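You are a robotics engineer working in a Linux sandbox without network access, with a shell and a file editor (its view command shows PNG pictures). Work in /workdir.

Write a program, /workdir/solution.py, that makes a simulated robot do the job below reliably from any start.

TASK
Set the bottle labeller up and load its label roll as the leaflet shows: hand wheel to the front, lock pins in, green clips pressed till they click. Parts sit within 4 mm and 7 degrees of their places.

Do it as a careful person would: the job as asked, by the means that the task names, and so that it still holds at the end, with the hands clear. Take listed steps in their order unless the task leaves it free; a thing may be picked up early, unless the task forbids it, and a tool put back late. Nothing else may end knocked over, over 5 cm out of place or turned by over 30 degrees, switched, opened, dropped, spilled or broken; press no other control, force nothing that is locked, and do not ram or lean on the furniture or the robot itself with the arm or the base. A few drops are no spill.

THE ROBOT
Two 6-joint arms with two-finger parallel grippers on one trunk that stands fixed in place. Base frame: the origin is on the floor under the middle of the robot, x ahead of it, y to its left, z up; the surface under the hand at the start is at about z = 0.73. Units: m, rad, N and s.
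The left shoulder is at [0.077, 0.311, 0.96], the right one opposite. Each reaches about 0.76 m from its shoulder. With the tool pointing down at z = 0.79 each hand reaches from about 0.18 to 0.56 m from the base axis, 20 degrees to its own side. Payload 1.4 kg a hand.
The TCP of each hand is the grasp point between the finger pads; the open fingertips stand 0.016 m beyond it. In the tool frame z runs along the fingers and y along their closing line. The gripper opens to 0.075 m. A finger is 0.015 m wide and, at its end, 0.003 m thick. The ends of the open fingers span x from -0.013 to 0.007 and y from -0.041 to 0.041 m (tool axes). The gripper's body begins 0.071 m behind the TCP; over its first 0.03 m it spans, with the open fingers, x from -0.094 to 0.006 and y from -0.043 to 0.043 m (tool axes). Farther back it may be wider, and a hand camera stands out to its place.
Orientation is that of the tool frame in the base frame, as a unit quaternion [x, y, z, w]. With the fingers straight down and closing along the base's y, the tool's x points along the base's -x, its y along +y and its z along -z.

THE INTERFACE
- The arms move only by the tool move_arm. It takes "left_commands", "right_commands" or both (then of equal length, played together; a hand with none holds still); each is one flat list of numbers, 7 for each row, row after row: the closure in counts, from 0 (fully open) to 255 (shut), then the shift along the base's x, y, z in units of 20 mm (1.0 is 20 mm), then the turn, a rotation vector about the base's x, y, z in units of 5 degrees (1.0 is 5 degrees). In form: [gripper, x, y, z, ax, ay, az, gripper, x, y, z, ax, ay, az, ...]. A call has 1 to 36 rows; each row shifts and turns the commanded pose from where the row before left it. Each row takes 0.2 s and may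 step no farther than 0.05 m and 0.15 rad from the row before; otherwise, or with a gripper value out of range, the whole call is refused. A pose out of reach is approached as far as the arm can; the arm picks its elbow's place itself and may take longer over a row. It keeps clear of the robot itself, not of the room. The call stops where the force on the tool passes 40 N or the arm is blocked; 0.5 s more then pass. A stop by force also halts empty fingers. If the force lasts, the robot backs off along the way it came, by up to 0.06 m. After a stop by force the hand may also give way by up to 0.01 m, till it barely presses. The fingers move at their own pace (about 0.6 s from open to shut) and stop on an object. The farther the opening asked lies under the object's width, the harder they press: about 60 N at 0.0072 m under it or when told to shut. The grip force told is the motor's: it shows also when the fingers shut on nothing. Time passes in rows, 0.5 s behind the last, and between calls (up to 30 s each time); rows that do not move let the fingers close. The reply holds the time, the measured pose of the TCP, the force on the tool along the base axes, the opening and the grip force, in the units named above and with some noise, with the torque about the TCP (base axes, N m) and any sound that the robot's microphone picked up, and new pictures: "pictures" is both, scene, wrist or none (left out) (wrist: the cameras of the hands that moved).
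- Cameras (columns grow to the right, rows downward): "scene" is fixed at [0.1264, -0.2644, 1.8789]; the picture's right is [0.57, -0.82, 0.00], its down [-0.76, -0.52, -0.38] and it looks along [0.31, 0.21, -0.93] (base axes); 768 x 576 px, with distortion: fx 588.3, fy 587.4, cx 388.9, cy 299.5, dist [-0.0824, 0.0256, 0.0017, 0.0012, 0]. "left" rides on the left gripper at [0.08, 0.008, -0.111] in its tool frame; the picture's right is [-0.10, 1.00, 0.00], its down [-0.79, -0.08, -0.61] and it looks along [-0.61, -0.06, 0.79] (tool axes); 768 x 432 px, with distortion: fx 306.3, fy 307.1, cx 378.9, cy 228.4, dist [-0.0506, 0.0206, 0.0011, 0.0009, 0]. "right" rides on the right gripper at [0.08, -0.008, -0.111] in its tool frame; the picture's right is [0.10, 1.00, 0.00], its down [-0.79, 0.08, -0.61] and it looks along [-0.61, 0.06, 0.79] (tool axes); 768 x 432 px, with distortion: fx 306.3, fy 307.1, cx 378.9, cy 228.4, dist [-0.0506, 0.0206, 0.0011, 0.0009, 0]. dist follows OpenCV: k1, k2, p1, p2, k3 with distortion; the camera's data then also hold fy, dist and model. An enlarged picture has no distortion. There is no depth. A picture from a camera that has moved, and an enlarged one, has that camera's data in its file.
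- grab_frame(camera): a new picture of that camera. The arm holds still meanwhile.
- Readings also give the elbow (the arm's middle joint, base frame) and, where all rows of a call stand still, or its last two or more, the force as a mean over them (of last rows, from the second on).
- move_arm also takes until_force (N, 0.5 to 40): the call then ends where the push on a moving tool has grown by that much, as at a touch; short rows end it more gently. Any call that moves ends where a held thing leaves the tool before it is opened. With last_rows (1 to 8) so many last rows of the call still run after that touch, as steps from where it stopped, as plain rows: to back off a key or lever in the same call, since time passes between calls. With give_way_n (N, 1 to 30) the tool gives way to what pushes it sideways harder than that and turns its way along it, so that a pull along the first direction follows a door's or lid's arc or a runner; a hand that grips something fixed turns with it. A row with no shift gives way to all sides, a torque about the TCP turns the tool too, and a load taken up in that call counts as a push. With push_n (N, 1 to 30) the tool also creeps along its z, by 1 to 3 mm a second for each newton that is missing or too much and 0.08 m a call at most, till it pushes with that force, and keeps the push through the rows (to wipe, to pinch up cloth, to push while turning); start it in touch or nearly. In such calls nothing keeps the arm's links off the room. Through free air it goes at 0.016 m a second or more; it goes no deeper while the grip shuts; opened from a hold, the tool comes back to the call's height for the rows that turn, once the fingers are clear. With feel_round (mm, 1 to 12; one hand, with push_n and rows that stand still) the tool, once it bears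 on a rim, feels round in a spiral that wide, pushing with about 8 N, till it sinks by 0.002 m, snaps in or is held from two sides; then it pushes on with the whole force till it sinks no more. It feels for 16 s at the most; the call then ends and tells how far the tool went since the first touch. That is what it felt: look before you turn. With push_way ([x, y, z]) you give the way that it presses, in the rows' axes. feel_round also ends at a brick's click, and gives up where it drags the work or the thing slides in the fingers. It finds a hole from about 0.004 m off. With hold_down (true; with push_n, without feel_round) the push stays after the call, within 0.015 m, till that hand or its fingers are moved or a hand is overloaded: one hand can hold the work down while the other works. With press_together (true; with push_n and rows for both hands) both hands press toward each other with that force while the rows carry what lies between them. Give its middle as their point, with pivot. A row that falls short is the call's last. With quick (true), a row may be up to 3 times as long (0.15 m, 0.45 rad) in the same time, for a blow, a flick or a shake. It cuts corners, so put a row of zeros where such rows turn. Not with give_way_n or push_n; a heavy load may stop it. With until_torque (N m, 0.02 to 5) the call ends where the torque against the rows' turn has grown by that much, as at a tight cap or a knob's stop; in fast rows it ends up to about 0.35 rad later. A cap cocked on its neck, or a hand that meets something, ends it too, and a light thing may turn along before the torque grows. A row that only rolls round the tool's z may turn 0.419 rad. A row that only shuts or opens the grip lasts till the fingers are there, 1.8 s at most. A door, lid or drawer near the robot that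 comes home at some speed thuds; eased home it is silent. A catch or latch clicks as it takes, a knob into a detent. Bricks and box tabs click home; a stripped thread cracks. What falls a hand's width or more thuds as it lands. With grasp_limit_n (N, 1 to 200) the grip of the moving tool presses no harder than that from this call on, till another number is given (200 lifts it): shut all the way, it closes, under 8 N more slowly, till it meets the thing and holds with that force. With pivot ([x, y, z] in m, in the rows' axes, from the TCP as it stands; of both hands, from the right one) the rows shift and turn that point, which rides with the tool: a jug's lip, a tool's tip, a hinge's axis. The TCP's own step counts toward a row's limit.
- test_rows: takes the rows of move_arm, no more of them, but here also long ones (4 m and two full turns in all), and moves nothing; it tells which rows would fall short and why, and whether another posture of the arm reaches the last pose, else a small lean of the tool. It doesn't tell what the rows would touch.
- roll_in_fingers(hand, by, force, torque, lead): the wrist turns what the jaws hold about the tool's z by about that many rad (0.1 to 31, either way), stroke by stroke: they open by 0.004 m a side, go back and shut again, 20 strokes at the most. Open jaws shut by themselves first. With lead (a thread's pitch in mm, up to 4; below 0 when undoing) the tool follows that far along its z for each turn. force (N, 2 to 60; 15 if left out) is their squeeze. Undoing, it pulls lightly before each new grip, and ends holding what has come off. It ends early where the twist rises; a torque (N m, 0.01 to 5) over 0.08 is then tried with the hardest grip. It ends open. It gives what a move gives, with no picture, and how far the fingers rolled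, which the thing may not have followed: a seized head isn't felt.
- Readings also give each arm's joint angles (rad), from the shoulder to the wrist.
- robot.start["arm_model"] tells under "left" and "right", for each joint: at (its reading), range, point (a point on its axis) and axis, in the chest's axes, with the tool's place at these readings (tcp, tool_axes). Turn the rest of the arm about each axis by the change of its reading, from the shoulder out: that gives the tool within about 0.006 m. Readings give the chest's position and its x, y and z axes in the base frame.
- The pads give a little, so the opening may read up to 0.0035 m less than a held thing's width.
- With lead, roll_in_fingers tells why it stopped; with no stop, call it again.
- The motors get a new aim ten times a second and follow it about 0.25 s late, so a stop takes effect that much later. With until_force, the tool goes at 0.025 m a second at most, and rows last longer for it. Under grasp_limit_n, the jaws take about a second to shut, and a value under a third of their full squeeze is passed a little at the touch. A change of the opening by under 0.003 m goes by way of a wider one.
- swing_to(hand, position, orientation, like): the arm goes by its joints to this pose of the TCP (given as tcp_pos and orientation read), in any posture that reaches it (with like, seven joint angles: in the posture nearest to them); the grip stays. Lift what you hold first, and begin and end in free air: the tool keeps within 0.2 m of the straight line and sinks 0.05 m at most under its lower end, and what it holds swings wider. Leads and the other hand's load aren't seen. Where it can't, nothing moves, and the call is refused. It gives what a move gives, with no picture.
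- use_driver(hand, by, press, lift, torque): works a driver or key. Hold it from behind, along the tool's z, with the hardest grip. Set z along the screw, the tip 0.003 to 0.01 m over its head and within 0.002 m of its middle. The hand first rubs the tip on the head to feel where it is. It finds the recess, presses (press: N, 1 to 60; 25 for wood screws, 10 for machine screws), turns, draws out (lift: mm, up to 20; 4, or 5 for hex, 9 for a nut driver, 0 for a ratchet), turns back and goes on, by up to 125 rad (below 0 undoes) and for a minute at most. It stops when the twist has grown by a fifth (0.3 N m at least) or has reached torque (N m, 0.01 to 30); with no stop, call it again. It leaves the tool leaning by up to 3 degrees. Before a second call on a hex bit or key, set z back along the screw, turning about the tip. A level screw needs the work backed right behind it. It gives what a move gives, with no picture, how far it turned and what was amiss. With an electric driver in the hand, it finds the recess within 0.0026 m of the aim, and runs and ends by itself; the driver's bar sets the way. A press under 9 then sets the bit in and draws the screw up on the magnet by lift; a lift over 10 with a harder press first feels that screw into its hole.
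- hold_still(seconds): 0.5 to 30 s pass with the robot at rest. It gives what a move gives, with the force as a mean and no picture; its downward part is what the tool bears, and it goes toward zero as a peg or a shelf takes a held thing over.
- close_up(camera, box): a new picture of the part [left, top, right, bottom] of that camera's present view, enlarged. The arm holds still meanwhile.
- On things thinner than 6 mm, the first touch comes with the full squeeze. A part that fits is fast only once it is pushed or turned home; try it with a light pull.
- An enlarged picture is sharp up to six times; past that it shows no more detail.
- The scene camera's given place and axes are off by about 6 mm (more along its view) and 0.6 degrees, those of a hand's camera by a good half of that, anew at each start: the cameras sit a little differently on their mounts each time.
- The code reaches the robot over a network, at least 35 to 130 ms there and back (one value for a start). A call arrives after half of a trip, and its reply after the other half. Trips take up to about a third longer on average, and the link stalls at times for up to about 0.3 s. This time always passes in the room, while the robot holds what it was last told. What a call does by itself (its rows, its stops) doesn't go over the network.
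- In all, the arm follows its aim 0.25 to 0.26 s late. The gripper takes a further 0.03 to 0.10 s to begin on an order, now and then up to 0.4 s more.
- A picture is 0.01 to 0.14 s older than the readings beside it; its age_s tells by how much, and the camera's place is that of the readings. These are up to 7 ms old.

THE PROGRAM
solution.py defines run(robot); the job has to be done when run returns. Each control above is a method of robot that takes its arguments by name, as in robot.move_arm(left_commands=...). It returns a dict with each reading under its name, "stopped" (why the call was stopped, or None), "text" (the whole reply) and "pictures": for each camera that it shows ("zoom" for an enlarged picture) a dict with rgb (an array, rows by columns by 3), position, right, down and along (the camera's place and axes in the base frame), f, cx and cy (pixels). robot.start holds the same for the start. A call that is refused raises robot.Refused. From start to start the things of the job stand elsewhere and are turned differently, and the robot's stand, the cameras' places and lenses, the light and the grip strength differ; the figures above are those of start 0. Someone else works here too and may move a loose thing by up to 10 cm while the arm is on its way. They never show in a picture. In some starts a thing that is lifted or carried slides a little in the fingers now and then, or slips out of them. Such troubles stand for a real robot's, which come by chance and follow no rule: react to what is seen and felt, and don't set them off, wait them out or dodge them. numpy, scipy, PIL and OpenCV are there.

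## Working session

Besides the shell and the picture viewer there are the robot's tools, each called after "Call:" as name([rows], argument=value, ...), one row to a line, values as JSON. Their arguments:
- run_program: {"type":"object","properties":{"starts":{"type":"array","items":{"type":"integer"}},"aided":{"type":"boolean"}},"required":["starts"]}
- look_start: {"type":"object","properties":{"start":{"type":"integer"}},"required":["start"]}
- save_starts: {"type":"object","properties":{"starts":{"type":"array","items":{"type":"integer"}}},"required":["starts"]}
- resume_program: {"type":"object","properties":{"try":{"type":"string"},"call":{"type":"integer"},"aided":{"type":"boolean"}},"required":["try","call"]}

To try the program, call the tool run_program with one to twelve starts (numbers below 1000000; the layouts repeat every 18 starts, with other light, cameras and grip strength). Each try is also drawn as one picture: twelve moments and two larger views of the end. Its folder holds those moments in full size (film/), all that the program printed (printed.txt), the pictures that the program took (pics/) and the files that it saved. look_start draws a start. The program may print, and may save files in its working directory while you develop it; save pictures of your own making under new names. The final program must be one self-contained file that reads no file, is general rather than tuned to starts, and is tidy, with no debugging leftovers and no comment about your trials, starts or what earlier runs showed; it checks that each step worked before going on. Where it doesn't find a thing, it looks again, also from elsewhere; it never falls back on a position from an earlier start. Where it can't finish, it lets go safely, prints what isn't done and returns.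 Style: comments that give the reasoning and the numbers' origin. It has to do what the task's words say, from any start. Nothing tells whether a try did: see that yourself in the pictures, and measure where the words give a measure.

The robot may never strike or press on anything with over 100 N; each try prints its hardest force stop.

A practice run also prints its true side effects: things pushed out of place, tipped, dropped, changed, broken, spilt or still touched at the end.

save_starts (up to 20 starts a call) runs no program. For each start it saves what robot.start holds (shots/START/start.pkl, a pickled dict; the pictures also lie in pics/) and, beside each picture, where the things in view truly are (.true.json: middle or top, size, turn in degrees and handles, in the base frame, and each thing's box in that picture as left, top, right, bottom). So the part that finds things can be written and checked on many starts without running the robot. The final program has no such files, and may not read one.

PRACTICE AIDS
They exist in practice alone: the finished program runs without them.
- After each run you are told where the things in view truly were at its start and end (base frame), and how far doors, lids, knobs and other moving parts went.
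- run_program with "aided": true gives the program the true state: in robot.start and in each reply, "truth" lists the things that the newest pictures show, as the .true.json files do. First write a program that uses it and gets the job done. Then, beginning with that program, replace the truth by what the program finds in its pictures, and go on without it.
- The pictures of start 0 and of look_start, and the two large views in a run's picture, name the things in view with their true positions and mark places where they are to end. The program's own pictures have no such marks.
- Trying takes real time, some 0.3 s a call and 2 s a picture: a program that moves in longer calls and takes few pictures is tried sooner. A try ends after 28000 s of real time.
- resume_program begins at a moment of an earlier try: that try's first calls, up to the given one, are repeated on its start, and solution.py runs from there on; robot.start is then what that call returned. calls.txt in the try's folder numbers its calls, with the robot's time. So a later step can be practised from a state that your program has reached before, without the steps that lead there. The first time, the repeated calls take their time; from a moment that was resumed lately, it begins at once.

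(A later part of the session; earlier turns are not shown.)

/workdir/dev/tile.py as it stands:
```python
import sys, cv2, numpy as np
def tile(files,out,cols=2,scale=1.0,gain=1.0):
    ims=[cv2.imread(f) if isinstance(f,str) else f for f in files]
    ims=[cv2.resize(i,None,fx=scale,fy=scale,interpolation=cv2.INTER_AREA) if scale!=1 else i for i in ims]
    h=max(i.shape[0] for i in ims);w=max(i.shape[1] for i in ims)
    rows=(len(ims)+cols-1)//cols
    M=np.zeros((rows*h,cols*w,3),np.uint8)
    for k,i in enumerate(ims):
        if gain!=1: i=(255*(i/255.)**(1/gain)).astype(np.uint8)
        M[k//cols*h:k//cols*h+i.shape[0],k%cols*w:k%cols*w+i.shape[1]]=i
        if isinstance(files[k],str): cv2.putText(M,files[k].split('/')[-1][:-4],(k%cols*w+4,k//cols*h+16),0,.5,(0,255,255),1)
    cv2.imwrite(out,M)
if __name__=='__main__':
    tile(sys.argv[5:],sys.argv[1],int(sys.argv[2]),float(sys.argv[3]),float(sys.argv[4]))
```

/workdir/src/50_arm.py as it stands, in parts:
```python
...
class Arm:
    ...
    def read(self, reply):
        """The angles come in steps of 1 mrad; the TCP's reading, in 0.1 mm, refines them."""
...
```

```bash
cd /workdir; cat src/40_vision.py
```

```text
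# ---------------------------------------------------------------------------------------------
# Vision: shapes are fitted to the edges and colours of a picture
# ---------------------------------------------------------------------------------------------

class Picture:
    BINS = 8        # edge directions told apart

    def __init__(self, data):
        axes = np.column_stack([data['right'], data['down'], data['along']])
        self.given = pose(data['position'], Rotation.from_matrix(axes).as_matrix())
        self.rgb = np.ascontiguousarray(data['rgb'])
        self.size = np.array(self.rgb.shape[1::-1])
        self.focal = np.array([data['f'], data.get('fy', data['f'])], float)
        self.centre = np.array([data['cx'], data['cy']], float)
        self.dist = np.array(data.get('dist', np.zeros(5)), float)
        self.masks = {}

    def project(self, points):
        """Pixels of points in the camera's frame; what is behind it lands outside the picture."""
        depth = np.maximum(points[..., 2], 1e-3)
        x, y = (np.clip(points[..., k] / depth, -2, 2) for k in (0, 1))
        k1, k2, p1, p2 = self.dist[:4]
        r2 = x * x + y * y
        gain = 1 + (k1 + k2 * r2) * r2
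        bent = [x * gain + 2 * p1 * x * y + p2 * (r2 + 2 * x * x),
                y * gain + 2 * p2 * x * y + p1 * (r2 + 2 * y * y)]
        return np.stack(bent, -1) * self.focal + self.centre

    def rays(self, pixels):
        K = np.array([[self.focal[0], 0, self.centre[0]], [0, self.focal[1], self.centre[1]], [0, 0, 1]])
        flat = cv2.undistortPoints(np.asarray(pixels, float).reshape(-1, 1, 2), K, self.dist)[:, 0]
        return np.column_stack([flat, np.ones(len(flat))])

    def inside(self, pixels, border=3):
        return ((pixels >= border) & (pixels < self.size - 1 - border)).all(-1)

    @cached_property
    def gradients(self):
        """Slopes of log brightness and of two colour ratios: they don't change with the exposure."""
        smooth = cv2.GaussianBlur(self.rgb.astype(np.float32), (0, 0), 0.9)
        r, g, b = cv2.split(np.log(smooth + 0.2 * smooth.mean()))
        channels = cv2.merge([0.3 * r + 0.55 * g + 0.15 * b, r - g, 0.8 * (b - g)])
        return [cv2.Scharr(channels, cv2.CV_32F, *order) / 32 for order in ((1, 0), (0, 1))]

    @cached_property
    def grain(self):
        """The slope that noise alone gives: most of a picture is smooth."""
        gx, gy = (g[::3, ::3] for g in self.gradients)
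        return max(float(np.sqrt(np.median((gx * gx + gy * gy).sum(2)))), 0.003)

    @cached_property
    def edge_distances(self):
        """For each direction, how far every pixel is from the nearest edge that runs that way."""
        gx, gy = self.gradients
        xx, yy, xy = ((a * b).sum(2) for a, b in ((gx, gx), (gy, gy), (gx, gy)))
        angle = 0.5 * np.arctan2(2 * xy, xx - yy)
        slope = np.sqrt(xx + yy) * (100 / self.grain)
        dx, dy = (np.clip(slope * f(angle), -3e4, 3e4).astype(np.int16) for f in (np.cos, np.sin))
        edges = cv2.Canny(dx, dy, 220, 350, L2gradient=True) > 0
        turn = angle * self.BINS / np.pi
        maps = []
        for k in range(self.BINS):
            alike = np.abs((turn - k + self.BINS / 2) % self.BINS - self.BINS / 2) < 0.95
            maps.append(cv2.distanceTransform((~(edges & alike)).astype(np.uint8), cv2.DIST_L2, 3))
        return np.minimum(np.stack(maps), 1e3)

    @cached_property
    def hsv(self):
        """Hue (degrees), saturation, and brightness as a multiple of the picture's bright parts."""
        smooth = cv2.GaussianBlur(self.rgb.astype(np.float32), (0, 0), 0.8)
        hue, saturation, value = cv2.split(cv2.cvtColor(smooth, cv2.COLOR_RGB2HSV))
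        return hue, saturation, value / np.percentile(value[::4, ::4], 85)

    def mask(self, colour):
        if colour not in self.masks:
            hue, saturation, value = self.hsv
            (middle, width), (pale, rich), (dark, bright) = COLOURS[colour]
            self.masks[colour] = ((np.abs((hue - middle + 180) % 360 - 180) <= width)
                                  & (saturation >= pale) & (saturation <= rich)
                                  & (value >= dark) & (value <= bright))
        return self.masks[colour]


class Body:
    def __init__(self, shape, T, margin=0.7 * MM):
        self.shape, self.T = shape, T
        self.margin = margin        # how much more than itself it may hide of other things

    def at(self, T):
        return Body(self.shape, T, self.margin)


class Marks:
    """The visible edge samples of some bodies in one picture, in the camera's frame."""

    def __init__(self, picture, camera, bodies, others, spacing, most):
        eye = camera[:3, 3]
        columns = []
        for body in bodies:
            point, tangent, out, colour, faced = body.shape.samples(apply(inv(body.T), eye))
            T = inv(camera) @ body.T
            columns.append((apply(T, point[faced]), tangent[faced] @ T[:3, :3].T,
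                            out[faced] @ T[:3, :3].T, colour[faced]))
        point, tangent, out, colour = (np.concatenate(c) for c in zip(*columns))
        pixel = picture.project(point)
        run = picture.project(point + Shape.STEP * MM * tangent) - pixel
        length = np.linalg.norm(run, axis=1) * (picture.inside(pixel) & (point[:, 2] > 0.03))
        spacing = max(spacing, length.sum() / (1.6 * most))
        keep = np.flatnonzero(np.diff(np.floor(np.cumsum(length) / spacing), prepend=0) > 0)

        def clear_of(hiding, keep, margin=None):
            for body in hiding:
                T = inv(body.T) @ camera
                keep = keep[~body.shape.hides(apply(T, point[keep]), T[:3, 3], margin or body.margin)]
            return keep

        shown = clear_of(bodies, keep, -0.3 * MM)
        keep = clear_of(others, shown)
        self.seen = np.mean(length > 0) * len(keep) / max(len(shown), 1)       # the share that is in plain view
        self.picture, self.point, self.pixel = picture, point[keep], pixel[keep]
        self.normal = unit(run[keep])[:, ::-1] * (1, -1)
        side = ((picture.project(self.point + MM * out[keep]) - self.pixel) * self.normal).sum(1)
        self.normal[side < 0] *= -1
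        self.outline = side != 0
        self.colour = np.where(self.outline, colour[keep], 0).astype(int)

    def jacobian(self, pivot):
        """How the samples move across their edges, in pixels, for a shift and a turn about the pivot."""
        n = self.normal * self.picture.focal / self.point[:, 2:]
        g = np.column_stack([n, -(n * self.point[:, :2]).sum(1) / self.point[:, 2]])
        return np.hstack([g, np.cross(self.point - pivot, g)])

    def scores(self, deltas, pivot, blur):
        """Mean agreement with the picture, 0 to about 1, for each of many trial motions."""
        R = Rotation.from_rotvec(deltas[:, 3:]).as_matrix().astype(np.float32)
        points = (self.point - pivot).astype(np.float32) @ R.transpose(0, 2, 1)
        pixel = self.picture.project(points + (pivot + deltas[:, None, :3]).astype(np.float32))

        def index(at):
            at = np.clip(at + 0.5, 0, self.picture.size - 1).astype(np.int32)
            return at[..., 1], at[..., 0]

        bins = np.round(np.arctan2(self.normal[:, 1], self.normal[:, 0]) * Picture.BINS / np.pi)
        distance = self.picture.edge_distances[(bins.astype(int) % Picture.BINS, *index(pixel))]
        score = np.exp(-0.5 * (distance / blur) ** 2)
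        for colour in set(self.colour) - {0}:
            own = self.colour == colour
            mask, step = self.picture.mask(colour), self.normal[own] * np.clip(blur, 2.5, 6)
            within, beyond = (mask[index(pixel[:, own] + side * step)] for side in (-1, 1))
            score[:, own] += within * (1 - 0.5 * beyond) - 0.5
        return np.where(self.picture.inside(pixel), score, 0.2).mean(1)

    def crossings(self, reach):
        """Edges across each sample's normal: their offsets in pixels and their strengths, 0 to 1."""
        steps = np.arange(-reach - 1, reach + 2)
        tangent = self.normal[:, ::-1] * (1, -1)
        line = self.pixel[:, None] + steps[:, None] * self.normal[:, None]
        gx, gy = (sum(cv2.remap(g, (line + s * tangent[:, None]).astype(np.float32), None, cv2.INTER_LINEAR)
                      for s in (-1.5, 0, 1.5)) / 3 for g in self.picture.gradients)
        across, along = (np.linalg.norm(gx * d[:, :1, None] + gy * d[:, 1:, None], axis=2)
                         for d in (self.normal, tangent))
        before, here, after = across[:, :-2], across[:, 1:-1], across[:, 2:]
        peak = (here > before) & (here >= after) & (along[:, 1:-1] < 0.6 * here)
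        offset = steps[1:-1] + 0.5 * (before - after) / np.minimum(before - 2 * here + after, -1e-9)
        rise = np.maximum(here / self.picture.grain - 1.5, 0)
        return np.where(peak, offset, 0), peak * rise / (rise + 3)


class View:
    """Pictures taken from one place, the camera's pose, and the bodies that ride with the camera."""
    SCATTER = 2.0       # px; an edge is found to 0.5 px, but neighbouring samples share their bias
    FAIR_SHARE = 0.62   # a true match has about 0.9 of its samples on edges, a false one up to 0.5

    def __init__(self, pictures, camera, riders=()):
        self.pictures, self.camera, self.riders = pictures, camera, list(riders)    # riders: in its frame

    def _frame(self, bodies, covariance, pivot):
        pivot = bodies[0].T[:3, 3] if pivot is None else pivot
        B = np.kron(np.eye(2), self.camera[:3, :3])
        return apply(inv(self.camera), pivot), B, B.T @ covariance @ B

    def _marks(self, picture, bodies, motion, others, spacing, most):
        placed = [body.at(self.camera @ motion @ inv(self.camera) @ body.T) for body in bodies]
        riders = [rider.at(self.camera @ rider.T) for rider in self.riders]
        return Marks(picture, self.camera, placed, [*others, *riders], spacing, most)

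    def seen(self, body, others):
        return self._marks(self.pictures[0], [body], np.eye(4), others, 2, 200).seen

    def clear(self, points, others):
        """Which points are in the picture and not hidden?"""
        clear = self.pictures[0].inside(self.pictures[0].project(apply(inv(self.camera), points)))
        for body in [*others, *(rider.at(self.camera @ rider.T) for rider in self.riders)]:
            T = inv(body.T)
            clear[clear] = ~body.shape.hides(apply(T, points[clear]), apply(T, self.camera[:3, 3]), body.margin)
        return clear

    def tint(self, body, others, colour):
        """How much of what is seen of a body has this colour."""
        points = apply(body.T, body.shape.filling)
        picture = self.pictures[-1]
        pixels = picture.project(apply(inv(self.camera), points[self.clear(points, others)]))
        pixels = pixels[picture.inside(pixels)].round().astype(int)
        return picture.mask(colour)[pixels[:, 1], pixels[:, 0]].sum() / max(len(pixels), 20)

    def search(self, bodies, covariance, others=(), pivot=None, picture=0):
        """The rigid motion of the bodies, within the covariance, that matches the picture best, and its
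        score. Random trials are narrowed down as the edges are blurred less and less."""
        pivot, _, prior = self._frame(bodies, covariance, pivot)
        marks = self._marks(self.pictures[picture], bodies, np.eye(4), others, 3, 220)
        if len(marks.point) < 12:
            return np.eye(4), 0.0
        rng = np.random.default_rng(0)
        J = marks.jacobian(pivot)
        stiffness, weight = J.T @ J / len(J), np.linalg.inv(prior)
        wander = np.sqrt(np.trace(stiffness @ prior))
        blurs = [b for b in (9, 6, 4, 2.7) if b < wander / 1.5] + [1.8, 1.3]

        def rate(deltas, blur):
            return marks.scores(deltas, pivot, blur) - 0.003 * ((deltas @ weight) * deltas).sum(1)

        best = rng.standard_normal((int(np.clip(80 * wander, 200, 2500)), 6)) @ np.linalg.cholesky(prior).T
        best[0] = 0
        best = best[np.argsort(-rate(best, blurs[0]))]
        for level, blur in enumerate(blurs):
            best = best[:max(24 >> level, 4)]
            root = np.linalg.cholesky(np.linalg.inv(2 * weight + stiffness * 8 / blur ** 2))
            for _ in range(4):
                trials = best[:, None] + rng.standard_normal((len(best), 24, 6)) @ root.T
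                trials[:, 0] = best
                rates = rate(trials.reshape(-1, 6), blur).reshape(len(best), -1)
                best = trials[np.arange(len(best)), rates.argmax(1)][np.argsort(-rates.max(1))]
        # A few edges match anywhere, so what is mostly hidden scores less.
        return self.camera @ twist(best[0], pivot) @ inv(self.camera), float(rates.max()) * min(marks.seen / 0.6, 1)

    def refine(self, bodies, covariance, others=(), pivot=None, start=None):
        """Robust least squares on the edges. Returns the motion, its covariance, the share of the samples
        that lie on an edge, and their number."""
        pivot, B, prior = self._frame(bodies, covariance, pivot)
        # Blur and light make a thing look a little thicker or thinner. That is a seventh unknown, or it
        # would be taken for a change of distance.
        weight = block_diag(np.linalg.inv(prior), (0.15 * MM) ** -2)
        delta = np.zeros(6)
        if start is not None:
            motion = inv(self.camera) @ start @ self.camera
            delta = np.r_[apply(motion, pivot) - pivot, rotvec(motion[:3, :3])]
        for widths in ((3, 2.2, 1.6), (1.6, 1.3, 1.1), (1.1, 1.1)):
            marks = [self._marks(p, bodies, twist(delta, pivot), others, 3, 700) for p in self.pictures]
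            marks = [m for m in marks if len(m.point)]
            if sum(len(m.point) for m in marks) < 12:
                return np.eye(4), covariance, 0.0, 0
            scale = np.concatenate([m.picture.focal[0] / m.point[:, 2] for m in marks])     # px a metre
            J = np.column_stack([np.vstack([m.jacobian(pivot + delta[:3]) for m in marks]),
                                 scale * np.concatenate([m.outline for m in marks])])
            offset, strength = (np.vstack(c) for c in zip(*(m.crossings(7) for m in marks)))
            slack = np.hypot(0.9, 0.25 * MM * scale)        # bevels and model errors grow with the scale
            step, rows = np.zeros(7), np.arange(len(J))
            for width in widths:
                miss = (offset - (J @ step)[:, None]) / (width * slack[:, None])
                merit = strength * np.exp(-0.5 * miss ** 2)
                choice = merit.argmax(1)
                w = merit[rows, choice] / (self.SCATTER * slack) ** 2
                information = weight + J.T @ (J * w[:, None])
                step = np.linalg.solve(information, J.T @ (w * offset[rows, choice]) - weight[:, :6] @ delta)
            delta = np.r_[delta[:3] + step[:3], rotvec(rot(step[3:6]) @ rot(delta[3:]))]
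        share = float(np.mean(merit[rows, choice] > 0.15))
        return (self.camera @ twist(delta, pivot) @ inv(self.camera),
                B @ np.linalg.inv(information)[:6, :6] @ B.T, share, len(J))

    def fit(self, bodies, covariance, others=(), pivot=None):
        start, _ = self.search(bodies, covariance, others, pivot)
        return self.refine(bodies, covariance, others, pivot, start)

    def seek(self, shape, rests, places, blur=4):
        """The ten likeliest rough poses of a shape that lies in one of these ways and places."""
        picture, camera = self.pictures[0], self.camera
        found = []
        cells = np.unique(np.floor(places[:, :2] / 0.1), axis=0, return_inverse=True)[1].ravel()
        for cell in set(cells):         # within 10 cm the same edges are in view
            spots = places[cells == cell]
            middle = spots.mean(0)
            deltas = np.pad((spots - middle) @ camera[:3, :3], ((0, 0), (0, 3)))
            for rest in rests:
                marks = Marks(picture, camera, [Body(shape, shifted(rest, middle))], (), 3, 70)
                if len(marks.point) >= 12:
                    scores = marks.scores(deltas, np.zeros(3), blur)
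                    found.append((scores.max(), shifted(rest, spots[scores.argmax()])))
        return [T for score, T in sorted(found, key=lambda row: -row[0])[:10] if score > 0.45]

    def rank(self, shape, guesses, doubt, others):
        """The scores and poses that a search from each guess leads to, the best first."""
        found = [(*self.search([Body(shape, T)], doubt, others), T) for T in guesses]
        return sorted(((score, motion @ T) for motion, score, T in found), key=lambda row: -row[0])

    def locate(self, shape, rests, places, doubt, others=(), blur=4):
        """The pose of a large thing, most of which has to be in view; or None."""
        for _, T in self.rank(shape, self.seek(shape, rests, places, blur), doubt, others)[:2]:
            motion, _, share, count = self.refine([Body(shape, T)], doubt, others)
            note('locate', share, count, (motion @ T)[:3, 3] / MM)
            if share > self.FAIR_SHARE and count > 250:
                return motion @ T
        return None
```

```bash
cd /workdir; cat src/50_arm.py; grep -n "peel" runs/035_start118/log.txt | head -30
```

```text
# ---------------------------------------------------------------------------------------------
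# Arms: kinematics, and moves that allow for the joints' friction
# ---------------------------------------------------------------------------------------------

class Chain:
    """Kinematics from the robot's arm model, for many postures at once."""
    JOINTS = [0, 1, 3, 4, 5, 6]     # the model's third joint is fixed
    LEVER = np.array([1, 1, 1, 0.2, 0.2, 0.2])      # m a radian: weighs turns against shifts
    MIDDLE = np.array([0, 0.4, 1.7, 0.9, 1.6, 0])   # a posture with the hand over the table
    # With a straighter elbow the tool strays centimetres from its readings; from EASY on it keeps to them.
    STRAIGHTEST, EASY = 0.65, 1.15
    # The robot won't bring a hand near its own crossbar or shoulder. These balls (x, y, z in the tool's frame
    # and radius) and the sizes in `clearance` match what test_rows tells to 5 mm.
    BALLS = np.array([(-44, 0, -240, 49), (-44, 0, -166, 49), (-44, 0, -120, 89), (-44, 0, -70, 89),
                      (74, 0, -115, 47)]) * MM

    def __init__(self, model, tcp):
        self.at, self.limits, point, axis = (np.array(model[key], float)[self.JOINTS]
                                             for key in ('at', 'range', 'point', 'axis'))
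        self.limits[2, 0] = self.STRAIGHTEST
        self.point = point + np.array(tcp) - model['tcp']
        self.axis = unit(axis)
        self.cross = np.array([skew(a) for a in self.axis])
        self.tool = pose(tcp, Rotation.from_matrix(np.transpose(model['tool_axes'])).as_matrix())

    def forward(self, q):
        """Tool poses and Jacobians."""
        turn = (np.asarray(q) - self.at)[..., None, None]
        links = np.zeros((*turn.shape[:-2], 4, 4))
        links[..., :3, :3] = np.eye(3) + np.sin(turn) * self.cross + (1 - np.cos(turn)) * (self.cross @ self.cross)
        links[..., :3, 3] = self.point - (links[..., :3, :3] @ self.point[..., None])[..., 0]
        links[..., 3, 3] = 1
        for k in range(1, 6):
            links[..., k, :, :] = links[..., k - 1, :, :] @ links[..., k, :, :]
        T = links[..., 5, :, :] @ self.tool
        axes = (links[..., :3, :3] @ self.axis[..., None])[..., 0]
        points = (links[..., :3, :3] @ self.point[..., None])[..., 0] + links[..., :3, 3]
        J = np.concatenate([np.cross(axes, T[..., None, :3, 3] - points), axes], -1)
        return T, J.swapaxes(-1, -2)

    def clearance(self, T):
        """Between the hand and the robot's body."""
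        balls = self.BALLS[:, :3] @ T[..., :3, :3].swapaxes(-1, -2) + T[..., None, :3, 3]
        crossbar = np.linalg.norm(np.maximum(np.abs(balls - 0.818 * EZ) - (0.146, 0.394, 0.011), 0), axis=-1)
        shoulder = np.linalg.norm(balls - self.point[0] - 0.058 * EZ, axis=-1) - 0.049
        return (np.minimum(crossbar, shoulder) - self.BALLS[:, 3]).min(-1)

    def inverse(self, T, seed=None):
        """Postures for tool poses, and the room that each has within its limits (-1: out of reach).
        A centimetre to the robot's body counts like 0.06 rad to a joint's limit."""
        shape, T = np.shape(T)[:-2], np.reshape(T, (-1, 4, 4))
        q = np.broadcast_to(self.MIDDLE if seed is None else seed, (len(T), 6)).copy()
        if seed is None:
            out = T[:, :3, 3] - self.point[0]
            q[:, 0] = self.axis[0, 2] * np.arctan2(out[:, 1], out[:, 0])
        miss, live = np.zeros_like(q), np.arange(len(T))
        for _ in range(30):
            F, J = self.forward(q[live])
            R = T[live, :3, :3] @ F[:, :3, :3].swapaxes(1, 2)
            sine = (R - R.swapaxes(1, 2))[:, [2, 0, 1], [1, 2, 0]]
            angle = np.arctan2(np.linalg.norm(sine, axis=1), np.einsum('nii->n', R) - 1)
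            miss[live] = np.hstack([T[live, :3, 3] - F[:, :3, 3], unit(sine) * angle[:, None]]) * self.LEVER
            J = J * self.LEVER[:, None]
            step = np.linalg.solve(J.swapaxes(1, 2) @ J + 1e-5 * np.eye(6), J.swapaxes(1, 2) @ miss[live, :, None])[..., 0]
            step *= np.minimum(1, 0.5 / np.abs(step).max(1, keepdims=True, initial=1e-9))
            before = q[live]
            q[live] = np.clip(before + step, *self.limits.T)
            live = live[np.abs(q[live] - before).max(1) > 1e-4]
            if not len(live):
                break
        room = np.minimum(np.minimum(q - self.limits[:, 0], self.limits[:, 1] - q).min(1), 6 * self.clearance(T))
        return q.reshape(*shape, 6), np.where(np.abs(miss).max(1) < 3e-4, room, -1).reshape(shape)


class Arm:
    """A joint is a soft spring with dry friction: it stays put until its aim is a dead band away, and then
    trails the aim by that much. Slow ramps make it jump, but short kicks move it by a few mrad."""
    BAND = np.array([8, 28, 14, 26, 18, 15]) * 1e-3         # rad, measured in slow moves to and fro
    KICK = np.array([13, 45, 27, 39, 31, 26]) * 1e-3        # rad; one row of this just starts a joint
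    SCATTER = np.array([1, 3, 3.5, 3, 1.5, 2]) * 1e-3       # rad, of the step that a kick gives
    STIFFNESS = np.array([80, 80, 80, 10, 10, 10])          # N m a radian, measured by pressing on the table
    SUBSETS = (np.arange(1, 64)[:, None] >> np.arange(6)) % 2
    SHAKE = np.array([(1, 0, 0, 0, -1, 1), (0, 0.3, -0.5, 1, 0, 0), (-1, 0, 0, 0, 1, -1), (0, -0.3, 0.5, -1, 0, 0),
                      (1, 0, 0, 0, -1, -1), (0, 0.3, -0.5, 1, 0, 0), (-1, 0, 0, 0, 1, 1), (0, -0.3, 0.5, -1, 0, 0)])
    SPAN = 0.0752       # m between the open fingers

    def __init__(self, robot, side):
        self.robot, self.side = robot, side
        self.chain = Chain(robot.start['arm_model'][side], robot.start[side + '_tcp_pos'])
        self.closure = 0
        self.snapped = False            # the microphone has picked up a clip's snap
        self.read(robot.start)
        self.aim = self.q.copy()
        self.sag = np.zeros(6)          # aim less angle in the middle of the dead band
        self.kick = self.KICK.copy()

    def read(self, reply):
        """The angles come in steps of 1 mrad; the TCP's reading, in 0.1 mm, refines them."""
        self.reply = reply
        q = np.array(reply[self.side + '_joint angles'])[Chain.JOINTS]
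        T, J = self.chain.forward(q)
        miss = reply[self.side + '_tcp_pos'] - T[:3, 3]
        self.q = q + J[:3].T @ np.linalg.solve(J[:3] @ J[:3].T + 0.05 * np.eye(3), miss)
        self.T, self.J = self.chain.forward(self.q)
        self.gap = reply[self.side + '_finger_gap']

    def call(self, control, **arguments):
        reply = getattr(self.robot, control)(**arguments)
        self.snapped |= 'snap' in str(reply.get('heard'))
        return reply

    def play(self, aims):
        """Send the joints through these aims, one a row, or more rows where a step is too long."""
        path = [self.aim]
        for aim in aims:
            aim = np.clip(aim, *(self.chain.limits + (0.01, -0.01)).T)
            speed = self.chain.forward(np.linspace(path[-1], aim, 9))[1] @ (aim - path[-1])
            count = int(np.max(np.linalg.norm(speed.reshape(-1, 2, 3), axis=2) / (0.045, 0.14))) + 1
            path += list(np.linspace(path[-1], aim, count + 1)[1:])
        poses = self.chain.forward(path)[0]
        rows = [[self.closure, *difference(b, a) / np.repeat([20 * MM, 5 * DEG], 3)] for a, b in zip(poses, poses[1:])]
        self.aim = path[-1]
        for first in range(0, len(rows), 36):
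            commands = {self.side + '_commands': np.ravel(rows[first:first + 36]).tolist()}
            self.read(self.call('move_arm', **commands, pictures='none'))
            if self.reply['stopped'] or 'out of reach' in self.reply['text']:
                self.start_afresh()
                return False
        return True

    def start_afresh(self):
        """A stop sets the robot's aim back to the arm. A pose out of reach leaves it at an unknown place
        nearby, and as rows are relative, all later aims would be off: so it is set outright."""
        self.aim, self.sag = self.q.copy(), np.zeros(6)
        if not self.reply['stopped']:
            with suppress(self.robot.Refused):
                self.read(self.call('swing_to', hand=self.side, position=self.T[:3, 3].tolist(),
                                    orientation=Rotation.from_matrix(self.T[:3, :3]).as_quat().tolist(),
                                    like=np.insert(self.aim, 2, 0).tolist()))

    def follow(self, postures):
        """Through free air, one posture a row. Each aim leads by the dead band, and ends in its middle."""
        path = np.vstack([self.q, postures])
        lead = self.BAND * np.clip(np.diff(path, axis=0) / (0.05 * self.BAND), -1, 1)
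        last = path[-1] + self.sag
        if not self.play([*(path[1:] + self.sag + lead), last + lead[-1], last]):
            raise Mishap('the %s arm was stopped on its way' % self.side)
        swept = np.abs(path[-1] - path[max(len(path) - 5, 0)]) > self.BAND
        self.sag += 0.5 * swept * np.clip(path[-1] - self.q, -self.BAND, self.BAND)

    def settle(self, target, tolerance, tries=12):
        """Kick the joints until the tool's pose is within the tolerance (a covariance) of that posture's.
        Each time only those joints are kicked that promise more than their scatter spoils."""
        sag, kick, idle = self.sag.copy(), self.kick.copy(), 0
        for _ in range(tries):
            miss = target - self.q
            H = self.J.T @ np.linalg.solve(tolerance, self.J)
            if miss @ H @ miss < 1:
                return True
            blocks = H * self.SUBSETS[:, None] * self.SUBSETS[:, :, None] + np.eye(6)
            steps = np.linalg.solve(blocks, (self.SUBSETS * (H @ miss))[..., None])[..., 0]
            costs = ((miss - steps) @ H * (miss - steps)).sum(1) + self.SUBSETS @ (self.SCATTER ** 2 * np.diag(H))
            step = steps[costs.argmin()]
            step *= min(1, 8 * MM / np.linalg.norm(self.J[:3] @ step), 0.04 / np.abs(step).max())
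            side, before = np.sign(step), self.q
            self.play([before + self.sag + side * self.kick + step, before + self.sag + step])
            # What a joint fell short by moves that edge of its dead band.
            gone = side * (self.q - before)
            short = np.where(gone < 0.0007, np.maximum(np.abs(step), 0.15 * self.BAND), np.abs(step) - gone)
            short = 0.3 * np.abs(side) * np.clip(short, -0.7 * self.BAND, 0.7 * self.BAND)
            self.sag = np.clip(self.sag + side * short, sag - self.BAND, sag + self.BAND)
            self.kick = np.clip(self.kick + short, 0.7 * self.KICK, 1.5 * self.KICK)
            idle = idle + 1 if (target - self.q) @ H @ (target - self.q) > 0.9 * miss @ H @ miss else 0
            if idle == 5:
                break
        self.sag, self.kick = sag, kick         # something may be in the way, so these kicks taught nothing
        self.relax()
        return False

    def shove(self, postures, force, point, shake=1.0):
        """Through the postures while a point that rides with the tool pushes with this force. The joints
        shake by so many dead bands, which lets chamfers and walls guide the tool."""
        push = self.J.T @ np.r_[force, np.cross(point - self.T[:3, 3], force)] / self.STIFFNESS
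        lead = self.BAND * np.clip((postures[-1] - self.q + push) / (0.3 * self.BAND), -1, 1) * (1, 1, 1, 0.5, 0.5, 0.5)
        aims = [q + self.sag + lead + push * min((k + 1) / 3, 1)
                + shake * self.BAND * self.SHAKE[k % len(self.SHAKE)] for k, q in enumerate(postures)]
        return self.play([*aims, postures[-1] + self.sag + lead + push])

    def relax(self, rows=1):
        self.play([self.q + self.sag] * rows)

    def closure_for(self, gap):
        return float(np.clip(255 * (1 - gap / self.SPAN), 0, 255))

    def open_to(self, gap, rows=3):
        self.closure = self.closure_for(gap)
        self.play([self.aim] * rows)

147:make way front side plate peel plate 0.00
169:make way front side plate peel plate 0.00
222:make way black roller peel plate 0.00
274:make way orange roller peel plate 0.00
327:route peel plate 0.00 right peel plate
332:sight peel plate 0.98 370 score 141.00 seen 0.98 tint 1.00 1.00 [ 424.1 -279.2  756.9] [ 2.2 -0.2 -0.1  0.1  0.   0. ]
338:sight peel plate 0.99 464 score 179.60 seen 0.98 tint 0.98 0.98 [ 423.3 -278.4  756.9] [-1.1  1.   0.   1.2  0.2 -0. ]
345:== checkpoint t_peel_plate call 335 t 479.00 cpu 121 01:21:05
586:MISHAP peel plate the peel plate does not go in
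587:== checkpoint m_peel_plate call 733 t 971.20 cpu 147 01:33:20
722:route peel plate 0.01 right peel plate
727:sight peel plate 0.51 438 score -38.80 seen 0.77 tint 0.05 0.05 [ 427.7 -281.3  756.9] [ 4.5 -2.8 -0.1  0.4 -0.1  6.6]
732:sight peel plate 0.80 416 score 82.40 seen 0.64 tint 0.00 0.00 [ 386.1 -290.5  762.1] [-0.4 -0.9 -0.  -2.6 -0.1  0.5]
733:MISHAP peel plate the peel plate is not where it was
734:== checkpoint m_peel_plate call 983 t 1199.70 cpu 175 01:39:11
737:sight peel plate 0.69 446 score 39.40 seen 0.78 tint 0.01 0.01 [ 542.3 -380.8  758.5] [ 0.4  0.  -0.  -0.4 -5.8  0.1]
739:sight peel plate 0.47 390 score -51.00 seen 0.78 tint 0.00 0.00 [ 564.6 -381.8  756.4] [ 4.   0.6  0.  -0.4 -1.2  2.9]
741:sight peel plate 0.42 440 score -79.00 seen 0.81 tint 0.01 0.01 [ 555.9 -388.1  758.1] [-3.4 -1.5 -0.  -0.   0.1  1.3]
745:sight peel plate 0.95 133 score 47.20 seen 0.56 tint 0.00 0.00 [653.8 237.4 754.6] [ 0.4  1.5 -0.1 -1.3  0.4 -0. ]
747:sight peel plate 0.94 184 score 62.60 seen 1.00 tint 0.00 0.00 [594.4 463.6 747.8] [-0.2  0.7  0.1  2.5 -0.   0.1]
749:sight peel plate 0.94 321 score 109.40 seen 1.00 tint 0.00 0.00 [498.4 464.2 748.6] [-0.1  0.5  0.1  2.7 -0.1  0.2]
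752:sight peel plate 0.67 327 score 22.80 seen 1.00 tint 0.02 0.02 [484.4 145.4 757. ] [-4.2  4.5 -0.3  1.3 -0.  -0.1]
754:sight peel plate 0.76 709 score 113.60 seen 1.00 tint 0.00 0.00 [273.6 -49.2 729.7] [ 1.3 -1.7 -3.6  0.3  2.4  0. ]
757:sight peel plate 0.82 249 score 55.60 seen 0.47 tint 0.99 0.99 [ 430.3 -257.7  739.5] [-0.5  0.5 -1.6 -2.9 -0.7 -0.3]
758:FOUND peel plate [ 430.  -257.8  740. ] TRUE
760:route peel plate inf None peel plate
761:MISHAP peel plate the peel plate lies so that no hand can take it
762:== checkpoint m_peel_plate call 1015 t 1260.50 cpu 209 01:40:48
765:sight peel plate 0.72 421 score 50.40 seen 0.77 tint 0.02 0.02 [ 549.9 -379.6  755.6] [ 1.6 -0.1 -0.   0.  -1.2 -0.7]
767:sight peel plate 0.89 419 score 121.60 seen 0.98 tint 0.95 0.95 [ 429.6 -258.3  744.5] [ 1.2  0.4  2.1 -7.7  0.8  0.3]
```

```bash
cd /workdir; cat > /tmp/pl.py <<'E'
import glob,re,sys
for d in sorted(glob.glob('runs/03[1-5]_start*')+glob.glob('runs/025_start*')):
    try: L=open(d+'/log.txt').read().split('\n')
    except: continue
    on=False;out=[]
    for l in L:
        if l.startswith('route peel'): on=True
        if 'checkpoint p_peel' in l: on=False
        if on and (l.startswith('held') or 'truth-est' in l or l.startswith('seen')): out.append(l)
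    if out:
        print(d,len(out))
        for l in out[:5]+[l for l in out if l.startswith('seen')][:1]: print('   ',l)
E
python3 /tmp/pl.py | cut -c1-110 | head -150
```

```text
runs/025_start10 14
    held 0.94 438 [-0.2  0.1 -0.2 -0.5 -0.4 -0.1]
    held 0.93 430 [-0.1 -0.1  0.4  0.1 -0.2 -0.1]
       truth-est [-1.3  3.9 -0.8] elbow 1.27
    held 0.92 432 [ 0.1 -0.  -0.2  0.   0.1 -0. ]
       truth-est [-1.4  3.5 -0.1] elbow 1.30
    seen [-1.2 -0.2  1.2 -0.  -0.2 -0.3]
runs/025_start11 14
    held 0.94 432 [-0.   0.1 -0.3 -0.4 -0.1 -0. ]
    held 0.91 422 [ 0.1 -0.1 -0.1 -0.1 -0.1 -0.1]
       truth-est [ 0.8  1.4 -0.4] elbow 1.45
    held 0.91 420 [ 0.1  0.  -0.   0.  -0.  -0. ]
       truth-est [ 1.1  1.7 -0. ] elbow 1.49
    seen [-1.1  0.   1.6 -0.  -0.9  0.2]
runs/025_start14 12
    held 0.92 435 [ 0.2  0.2 -0.9 -0.6 -0.2 -0.1]
    held 0.93 433 [ 0.7  0.2 -1.2  0.1  0.2  0. ]
       truth-est [ 2.7 -0.7  0.5] elbow 1.21
    held 0.93 432 [ 0.1 -0.   0.   0.  -0.1 -0. ]
       truth-est [ 2.4 -0.7  0.9] elbow 1.21
    seen [-0.4  0.7  1.1 -0.2 -0.8  0.4]
runs/025_start15 12
    held 0.94 413 [ 0.6  0.  -0.6 -0.5 -0.2  0. ]
    held 0.86 409 [-0.  -0.  -0.2  0.1  0.3  0. ]
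       truth-est [ 3.5 -0.6 -0.7] elbow 1.59
    held 0.89 412 [ 0.2  0.1 -0.5  0.1  0.2  0. ]
       truth-est [ 2.7 -0.1  0.2] elbow 1.62
    seen [-1.6 -0.1  1.9 -0.4 -0.9  0.1]
runs/025_start17 10
    held 0.88 396 [-0.1 -0.  -0.3 -0.5 -0.2 -0.1]
    held 0.85 397 [-0.2 -0.1  0.3  0.3 -0.2  0. ]
       truth-est [-5.8 -6.7 -0.8] elbow 1.70
    held 0.84 395 [-0.1 -0.1  0.2  0.1  0.  -0. ]
       truth-est [-6.  -7.  -0.9] elbow 1.72
    seen [ 0.  -0.3  1.7 -0.6 -0.6 -0.1]
runs/025_start2 10
    held 0.96 416 [-0.2  0.1 -0.5 -0.4 -0.3 -0. ]
    held 0.95 417 [-0.  -0.1  0.3  0.  -0.2 -0. ]
       truth-est [-7.8 -1.3 -0.5] elbow 1.38
    held 0.95 413 [-0.   0.1 -0.2  0.   0.2  0. ]
       truth-est [-8.2 -1.9 -0.2] elbow 1.38
    seen [ 0.6 -0.5  1.3 -0.1 -0.6 -0.1]
runs/025_start4 12
    held 0.94 435 [-0.   0.1 -0.2 -0.6 -0.1 -0. ]
    held 0.94 424 [ 0.1 -0.  -0.3  0.1  0.2 -0. ]
       truth-est [1.5 4.  0.2] elbow 1.39
    held 0.94 430 [-0.1 -0.   0.4  0.1 -0.2 -0. ]
       truth-est [ 1.   3.8 -0.5] elbow 1.44
    seen [-1.1 -0.   1.4  0.2 -0.7  0.2]
runs/025_start5 12
    held 0.93 427 [-0.7 -0.   1.  -0.3 -0.5  0.1]
    held 0.89 419 [-0.1 -0.  -0.2 -0.   0.2  0. ]
       truth-est [-2.9  1.1 -1.1] elbow 1.60
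    held 0.92 426 [-0.3 -0.3  0.9 -0.  -0.4 -0.3]
       truth-est [-2.2  1.6 -1.8] elbow 1.64
    seen [-1.9  0.6  1.7  1.1  0.1  0.3]
runs/025_start6 14
    held 0.97 436 [ 0.2  0.4 -0.6 -0.6  0.6  0.1]
    held 0.93 434 [ 0.4 -0.1  0.   0.1 -0.3 -0.1]
       truth-est [-3.9  3.3  0.2] elbow 1.28
    held 0.94 433 [ 0.1 -0.  -0.1  0.  -0.  -0. ]
       truth-est [-3.7  3.5  0.7] elbow 1.28
    seen [-0.9  0.4  1.  -0.2 -1.   0. ]
runs/025_start7 14
    held 0.93 436 [-0.   0.2 -0.3 -0.6 -0.2 -0. ]
    held 0.93 435 [ 0.2 -0.  -0.4  0.2  0.1 -0.1]
       truth-est [ 3.5 -2.5 -0.3] elbow 1.43
    held 0.89 434 [-0.   0.  -0.   0.1  0.1  0. ]
       truth-est [ 3.3 -3.1  0.1] elbow 1.45
    seen [-1.2 -0.   1.6  0.1 -0.8  0.2]
runs/025_start8 12
    held 0.93 425 [-0.3  0.2 -0.2 -0.6  0.1 -0.1]
    held 0.90 420 [ 0.2  0.  -0.4  0.   0.2  0. ]
       truth-est [-3.1 -0.6  1.1] elbow 1.25
    held 0.92 424 [ 0.  -0.   0.1  0.1 -0.1 -0.1]
       truth-est [-6.6 -1.1  1.3] elbow 1.29
    seen [ 0.8  0.6  0.8  0.3 -0.8  0.2]
runs/025_start9 105
    held 0.97 408 [-0.5  0.2 -0.1  0.1 -0.2  0.2]
    held 0.95 409 [-1.8 -0.3  4.4  0.8 -1.5 -0. ]
       truth-est [-2.  -0.5 -4.8] elbow 1.18
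    held 0.96 418 [-1.  -0.2  2.5  0.1 -0.9 -0.2]
       truth-est [-4.9 -1.7 -6.6] elbow 1.13
    seen [-0.7  0.2  8.5  1.2 -0.4  0.1]
runs/031_start100 10
    held 0.92 419 [-0.4 -0.1 -0.6 -0.6 -0.7 -0.2]
    held 0.92 420 [-0.  -0.   0.2  0.2 -0.1 -0.1]
       truth-est [-2.2  0.9 -0.4] elbow 1.31
    held 0.91 419 [-0.   0.  -0.   0.1  0.  -0. ]
       truth-est [-2.4  0.7 -0.6] elbow 1.33
    seen [-1.1 -0.1  1.6 -0.  -0.5 -0.2]
runs/031_start101 14
    held 0.96 417 [ 0.5  0.  -0.1 -0.5 -0.3 -0. ]
    held 0.95 411 [ 0.4  0.1 -0.6  0.   0.1  0. ]
       truth-est [ 2.5 -3.9  0.1] elbow 1.46
    held 0.94 412 [ 0.1 -0.  -0.   0.1 -0.  -0. ]
       truth-est [ 2.9 -4.3  0. ] elbow 1.49
    seen [-1.   0.1  1.2  0.2 -0.9  0.2]
runs/031_start102 12
    held 0.93 426 [-0.5  0.  -0.6 -0.5 -0.3 -0.1]
    held 0.88 429 [-0.2 -0.1  0.2  0.1  0.1 -0. ]
       truth-est [-2.2 -2.4 -0.4] elbow 1.45
    held 0.89 429 [-0.1 -0.   0.1  0.1  0.1  0. ]
       truth-est [-2.5 -2.2 -0.7] elbow 1.49
    seen [-1.5  0.3  1.5  0.1 -0.6 -0.1]
runs/031_start103 12
    held 0.94 444 [ 0.   0.1  0.7 -0.3 -0.   0. ]
    held 0.92 439 [ 0.2 -0.1 -0.2 -0.1 -0.1 -0.1]
       truth-est [ 3.8  6.6 -0.3] elbow 1.63
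    held 0.92 437 [-0.1 -0.   0.2  0.  -0.  -0. ]
       truth-est [3.9 6.1 0.4] elbow 1.67
    seen [ 1.1 -0.1  1.  -0.   0.   0. ]
runs/031_start104 14
    held 0.88 410 [-0.4  0.1 -0.2 -0.5 -0.1 -0. ]
    held 0.94 408 [-0.1 -0.1  0.4 -0.1 -0.1  0. ]
       truth-est [-5.2 -0.8 -0.5] elbow 1.24
    held 0.92 407 [ 0.1  0.  -0.1  0.1 -0.   0. ]
       truth-est [-5.7 -1.   0.2] elbow 1.26
    seen [-2.   0.5  2.4 -0.1 -0.4  0.3]
runs/031_start105 14
    held 0.95 427 [ 0.3 -0.  -0.2 -0.4 -0.2 -0.1]
    held 0.91 431 [-0.7 -0.1 -0.2  0.4 -0.1  0.1]
       truth-est [ 1.7  1.6 -1.1] elbow 1.58
    held 0.93 432 [ 0.1  0.1 -0.2  0.   0.1  0. ]
       truth-est [ 1.6  1.1 -1.1] elbow 1.60
    seen [-1.7 -0.2  2.2 -0.3 -0.7  0.1]
runs/031_start106 12
    held 0.93 413 [-0.2  0.1  0.2 -0.6 -0.3 -0.1]
    held 0.90 410 [ 0.   0.  -0.1  0.1  0.1  0.1]
       truth-est [-8.2 -1.6 -0.4] elbow 1.39
    held 0.90 411 [-0.2 -0.   0.2  0.1  0.1 -0. ]
       truth-est [-8.7 -1.   0.5] elbow 1.44
    seen [-1.1 -0.2  1.1  0.1 -0.3 -0.1]
runs/031_start107 12
    held 0.93 444 [ 0.9  0.1  0.  -0.5  0.4  0.1]
    held 0.93 435 [ 0.4 -0.1 -0.1  0.2 -0.5 -0.2]
       truth-est [ 5.8  3.5 -0.6] elbow 1.69
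    held 0.92 436 [ 0.  -0.   0.2  0.2 -0.2 -0.1]
       truth-est [4.6 3.3 0.4] elbow 1.70
    seen [-1.1 -0.4  1.4  0.2 -0.6 -0.1]
runs/031_start108 14
    held 0.94 435 [ 0.1  0.1 -0.8 -0.6  0.  -0.1]
    held 0.94 435 [ 0.3  0.1 -0.4  0.1 -0.   0. ]
       truth-est [2.9 0.8 0.4] elbow 1.22
    held 0.92 434 [ 0.1  0.  -0.2  0.1  0.  -0. ]
       truth-est [2.1 0.6 0.4] elbow 1.22
    seen [ 0.9  0.2  1.1  0.3 -1.1 -0.2]
runs/031_start109 10
    held 0.94 430 [-0.3  0.2 -0.9 -0.7 -0.1  0.1]
    held 0.92 433 [ 0.2  0.1 -0.8  0.   0.4 -0. ]
```

```bash
cd /workdir; cat > /tmp/sl.py <<'E'
import glob,re,sys
import numpy as np
for d in sorted(glob.glob('runs/03[1-5]_start*')+glob.glob('runs/025_start*')):
    try: L=open(d+'/log.txt').read().split('\n')
    except: continue
    cur='';k=0;prev=''
    for l in L:
        if l.startswith('route'): cur=' '.join(l.split()[1:4]);k=0
        if l.startswith('held'):
            k+=1
            v=np.array([float(x) for x in re.findall(r'-?\d+\.\d*',l.split('[')[1])])
            if k>1 and (np.abs(v[:3]).max()>2.2 or np.abs(v[3:]).max()>5 and 'plate' in cur) and not prev.startswith(('shoved','held')): print(d[5:],cur,k,l)
        if not l.startswith('  '): prev=l
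E
python3 /tmp/sl.py | cut -c1-130 | head -70; python3 dev/tile.py /tmp/t.png 2 0.8 1 runs/035_start118/s042.jpg runs/035_start118/s043.jpg runs/035_start118/s048.jpg runs/031_start100/s0{40,41,42}.jpg
```

```text
025_start11 black roller 0.06 2 held 0.88 564 [ 0.  -0.1 -4.  -0.  -1.3 -0.1]
025_start17 inner disc 0.67 2 held 1.00 519 [ 0.6 -0.1 -5.6  0.1 -0.2 -0.4]
025_start2 front side plate 2 held 0.90 1104 [ 0.8 -0.2 -3.9 -0.4 -2.  -0.1]
025_start2 label roll 0.02 2 held 0.97 744 [-0.2  0.1 -3.8  0.   3.1  0.6]
025_start5 rear clip 0.08 2 held 0.90 362 [ 5.   2.1 -2.7  0.3 -0.4  0.8]
025_start5 rear clip 0.08 3 held 0.94 339 [-0.1 -2.7  0.1 -0.3  0.3 -0.6]
025_start5 rear clip 0.08 3 held 0.93 347 [ 3.3  1.  -1.8 -0.2 -0.2 -0.6]
025_start5 right lock pin 2 held 0.92 184 [ 3.3 -0.1 -1.2  0.1  2.6 -0. ]
025_start7 rear side plate 2 held 0.88 1102 [ 0.3  0.  -3.5  0.1 -1.  -0. ]
025_start7 spool 1.94 left 2 held 0.95 681 [ 0.1  0.  -3.   0.   1.1  0.5]
025_start9 peel plate 0.00 2 held 0.95 409 [-1.8 -0.3  4.4  0.8 -1.5 -0. ]
025_start9 peel plate 0.00 3 held 0.96 418 [-1.  -0.2  2.5  0.1 -0.9 -0.2]
025_start9 peel plate 0.00 2 held 0.90 410 [-0.2 -0.3  2.6 -0.1 -1.9 -0.1]
031_start100 rear side plate 3 held 0.85 1115 [ 0.9 -0.  -2.5 -0.1 -3.5  0.2]
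031_start100 rear side plate 4 held 0.76 1127 [-1.1 -0.  -0.7 -0.1  5.1  0.4]
031_start102 front clip 0.87 2 held 0.95 473 [-2.6  0.4  1.4 -0.   1.7  0.3]
031_start103 right lock pin 3 held 0.93 201 [-3.3  0.2  0.8  0.3  4.5 -0. ]
031_start104 rear side plate 2 held 0.86 1112 [-0.  -0.3 -6.1 -0.5 -0.7  0.1]
031_start105 front side plate 2 held 0.90 1115 [ 0.8 -0.2 -4.6 -0.4 -2.  -0.3]
031_start105 label roll 0.02 3 held 0.99 761 [-0.1  0.  -3.3  0.1  3.6  0. ]
031_start107 spool 0.53 right 2 held 0.93 656 [  2.9   0.1  -2.4  -0.  -14.3   0.7]
031_start110 front side plate 2 held 0.89 1117 [ 0.7 -0.4 -3.1 -0.8 -1.6  0. ]
035_start112 front clip 2.65 5 held 0.91 443 [-0.8 -0.1 -2.8 -0.3  1.9  0. ]
035_start113 peel plate 0.00 2 held 0.92 470 [-7.4 -1.8  0.1 -5.2  0.1 -0.1]
035_start113 rear clip 0.76 2 held 0.93 466 [-2.8 -1.   1.5  0.8  0.8  1.6]
035_start114 rear side plate 2 held 0.88 1130 [ 0.8 -0.2 -5.  -0.6 -2.5 -0.3]
035_start114 front side plate 5 held 0.63 1091 [-2.4  0.1 -2.   0.1  2.8 -0. ]
035_start114 peel plate 0.24 3 held 0.93 272 [ 1.6 -0.1 -3.4 -0.2 -2.2 -0.1]
035_start114 rear clip 1.08 12 held 0.94 454 [ 2.7  0.8 -1.1 -0.7 -0.4 -2. ]
035_start114 rear clip 1.08 15 held 0.97 439 [ 0.4 -2.5 -0.2 -0.3 -0.5 -0.9]
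035_start115 rear side plate 3 held 0.65 1072 [-1.9  0.  -0.9 -0.2  6.8 -0.1]
035_start115 black roller 0.05 2 held 0.85 560 [-1.7 -0.2 -2.5 -0.  -0.4 -0.3]
035_start115 orange roller 0.10 2 held 0.77 811 [ 0.2 -0.3 -3.1 -0.  -4.3 -0.2]
035_start116 front side plate 10 held 0.90 928 [ 2.3  0.3  0.4 -0.  -2.4  1.6]
035_start118 peel plate 0.00 2 held 0.94 426 [-2.3 -0.3  5.5  1.3 -1.7  0. ]
035_start118 peel plate 0.00 13 held 0.94 428 [-1.2 -1.   3.5 -0.  -1.1 -0.5]
035_start118 peel plate 0.00 18 held 0.92 467 [-0.7 -0.9  2.8 -0.1 -1.  -0.4]
035_start119 rear side plate 2 held 0.70 1033 [ 1.7 -0.1  0.9  0.3 -6.1  0.5]
035_start119 rear side plate 4 held 0.65 1047 [-1.5  0.1 -0.7 -0.2  5.3 -0.3]
035_start120 right lock pin 2 held 0.92 224 [ 3.1  0.   0.3  0.  -1.8  0. ]
035_start122 rear side plate 12 held 0.66 1049 [-3.7 -0.2 -0.7 -0.6  9.7 -0.6]
035_start122 rear side plate 14 held 0.71 1055 [-2.7  0.2 -0.5  0.4  5.   0.3]
035_start122 front clip 0.34 28 held 0.93 444 [ 2.9  0.7 -1.7 -1.5 -0.7 -2.7]
035_start123 front side plate 4 held 0.37 1117 [-4.2 -0.2 -0.7 -0.6  2.5  1.4]
```

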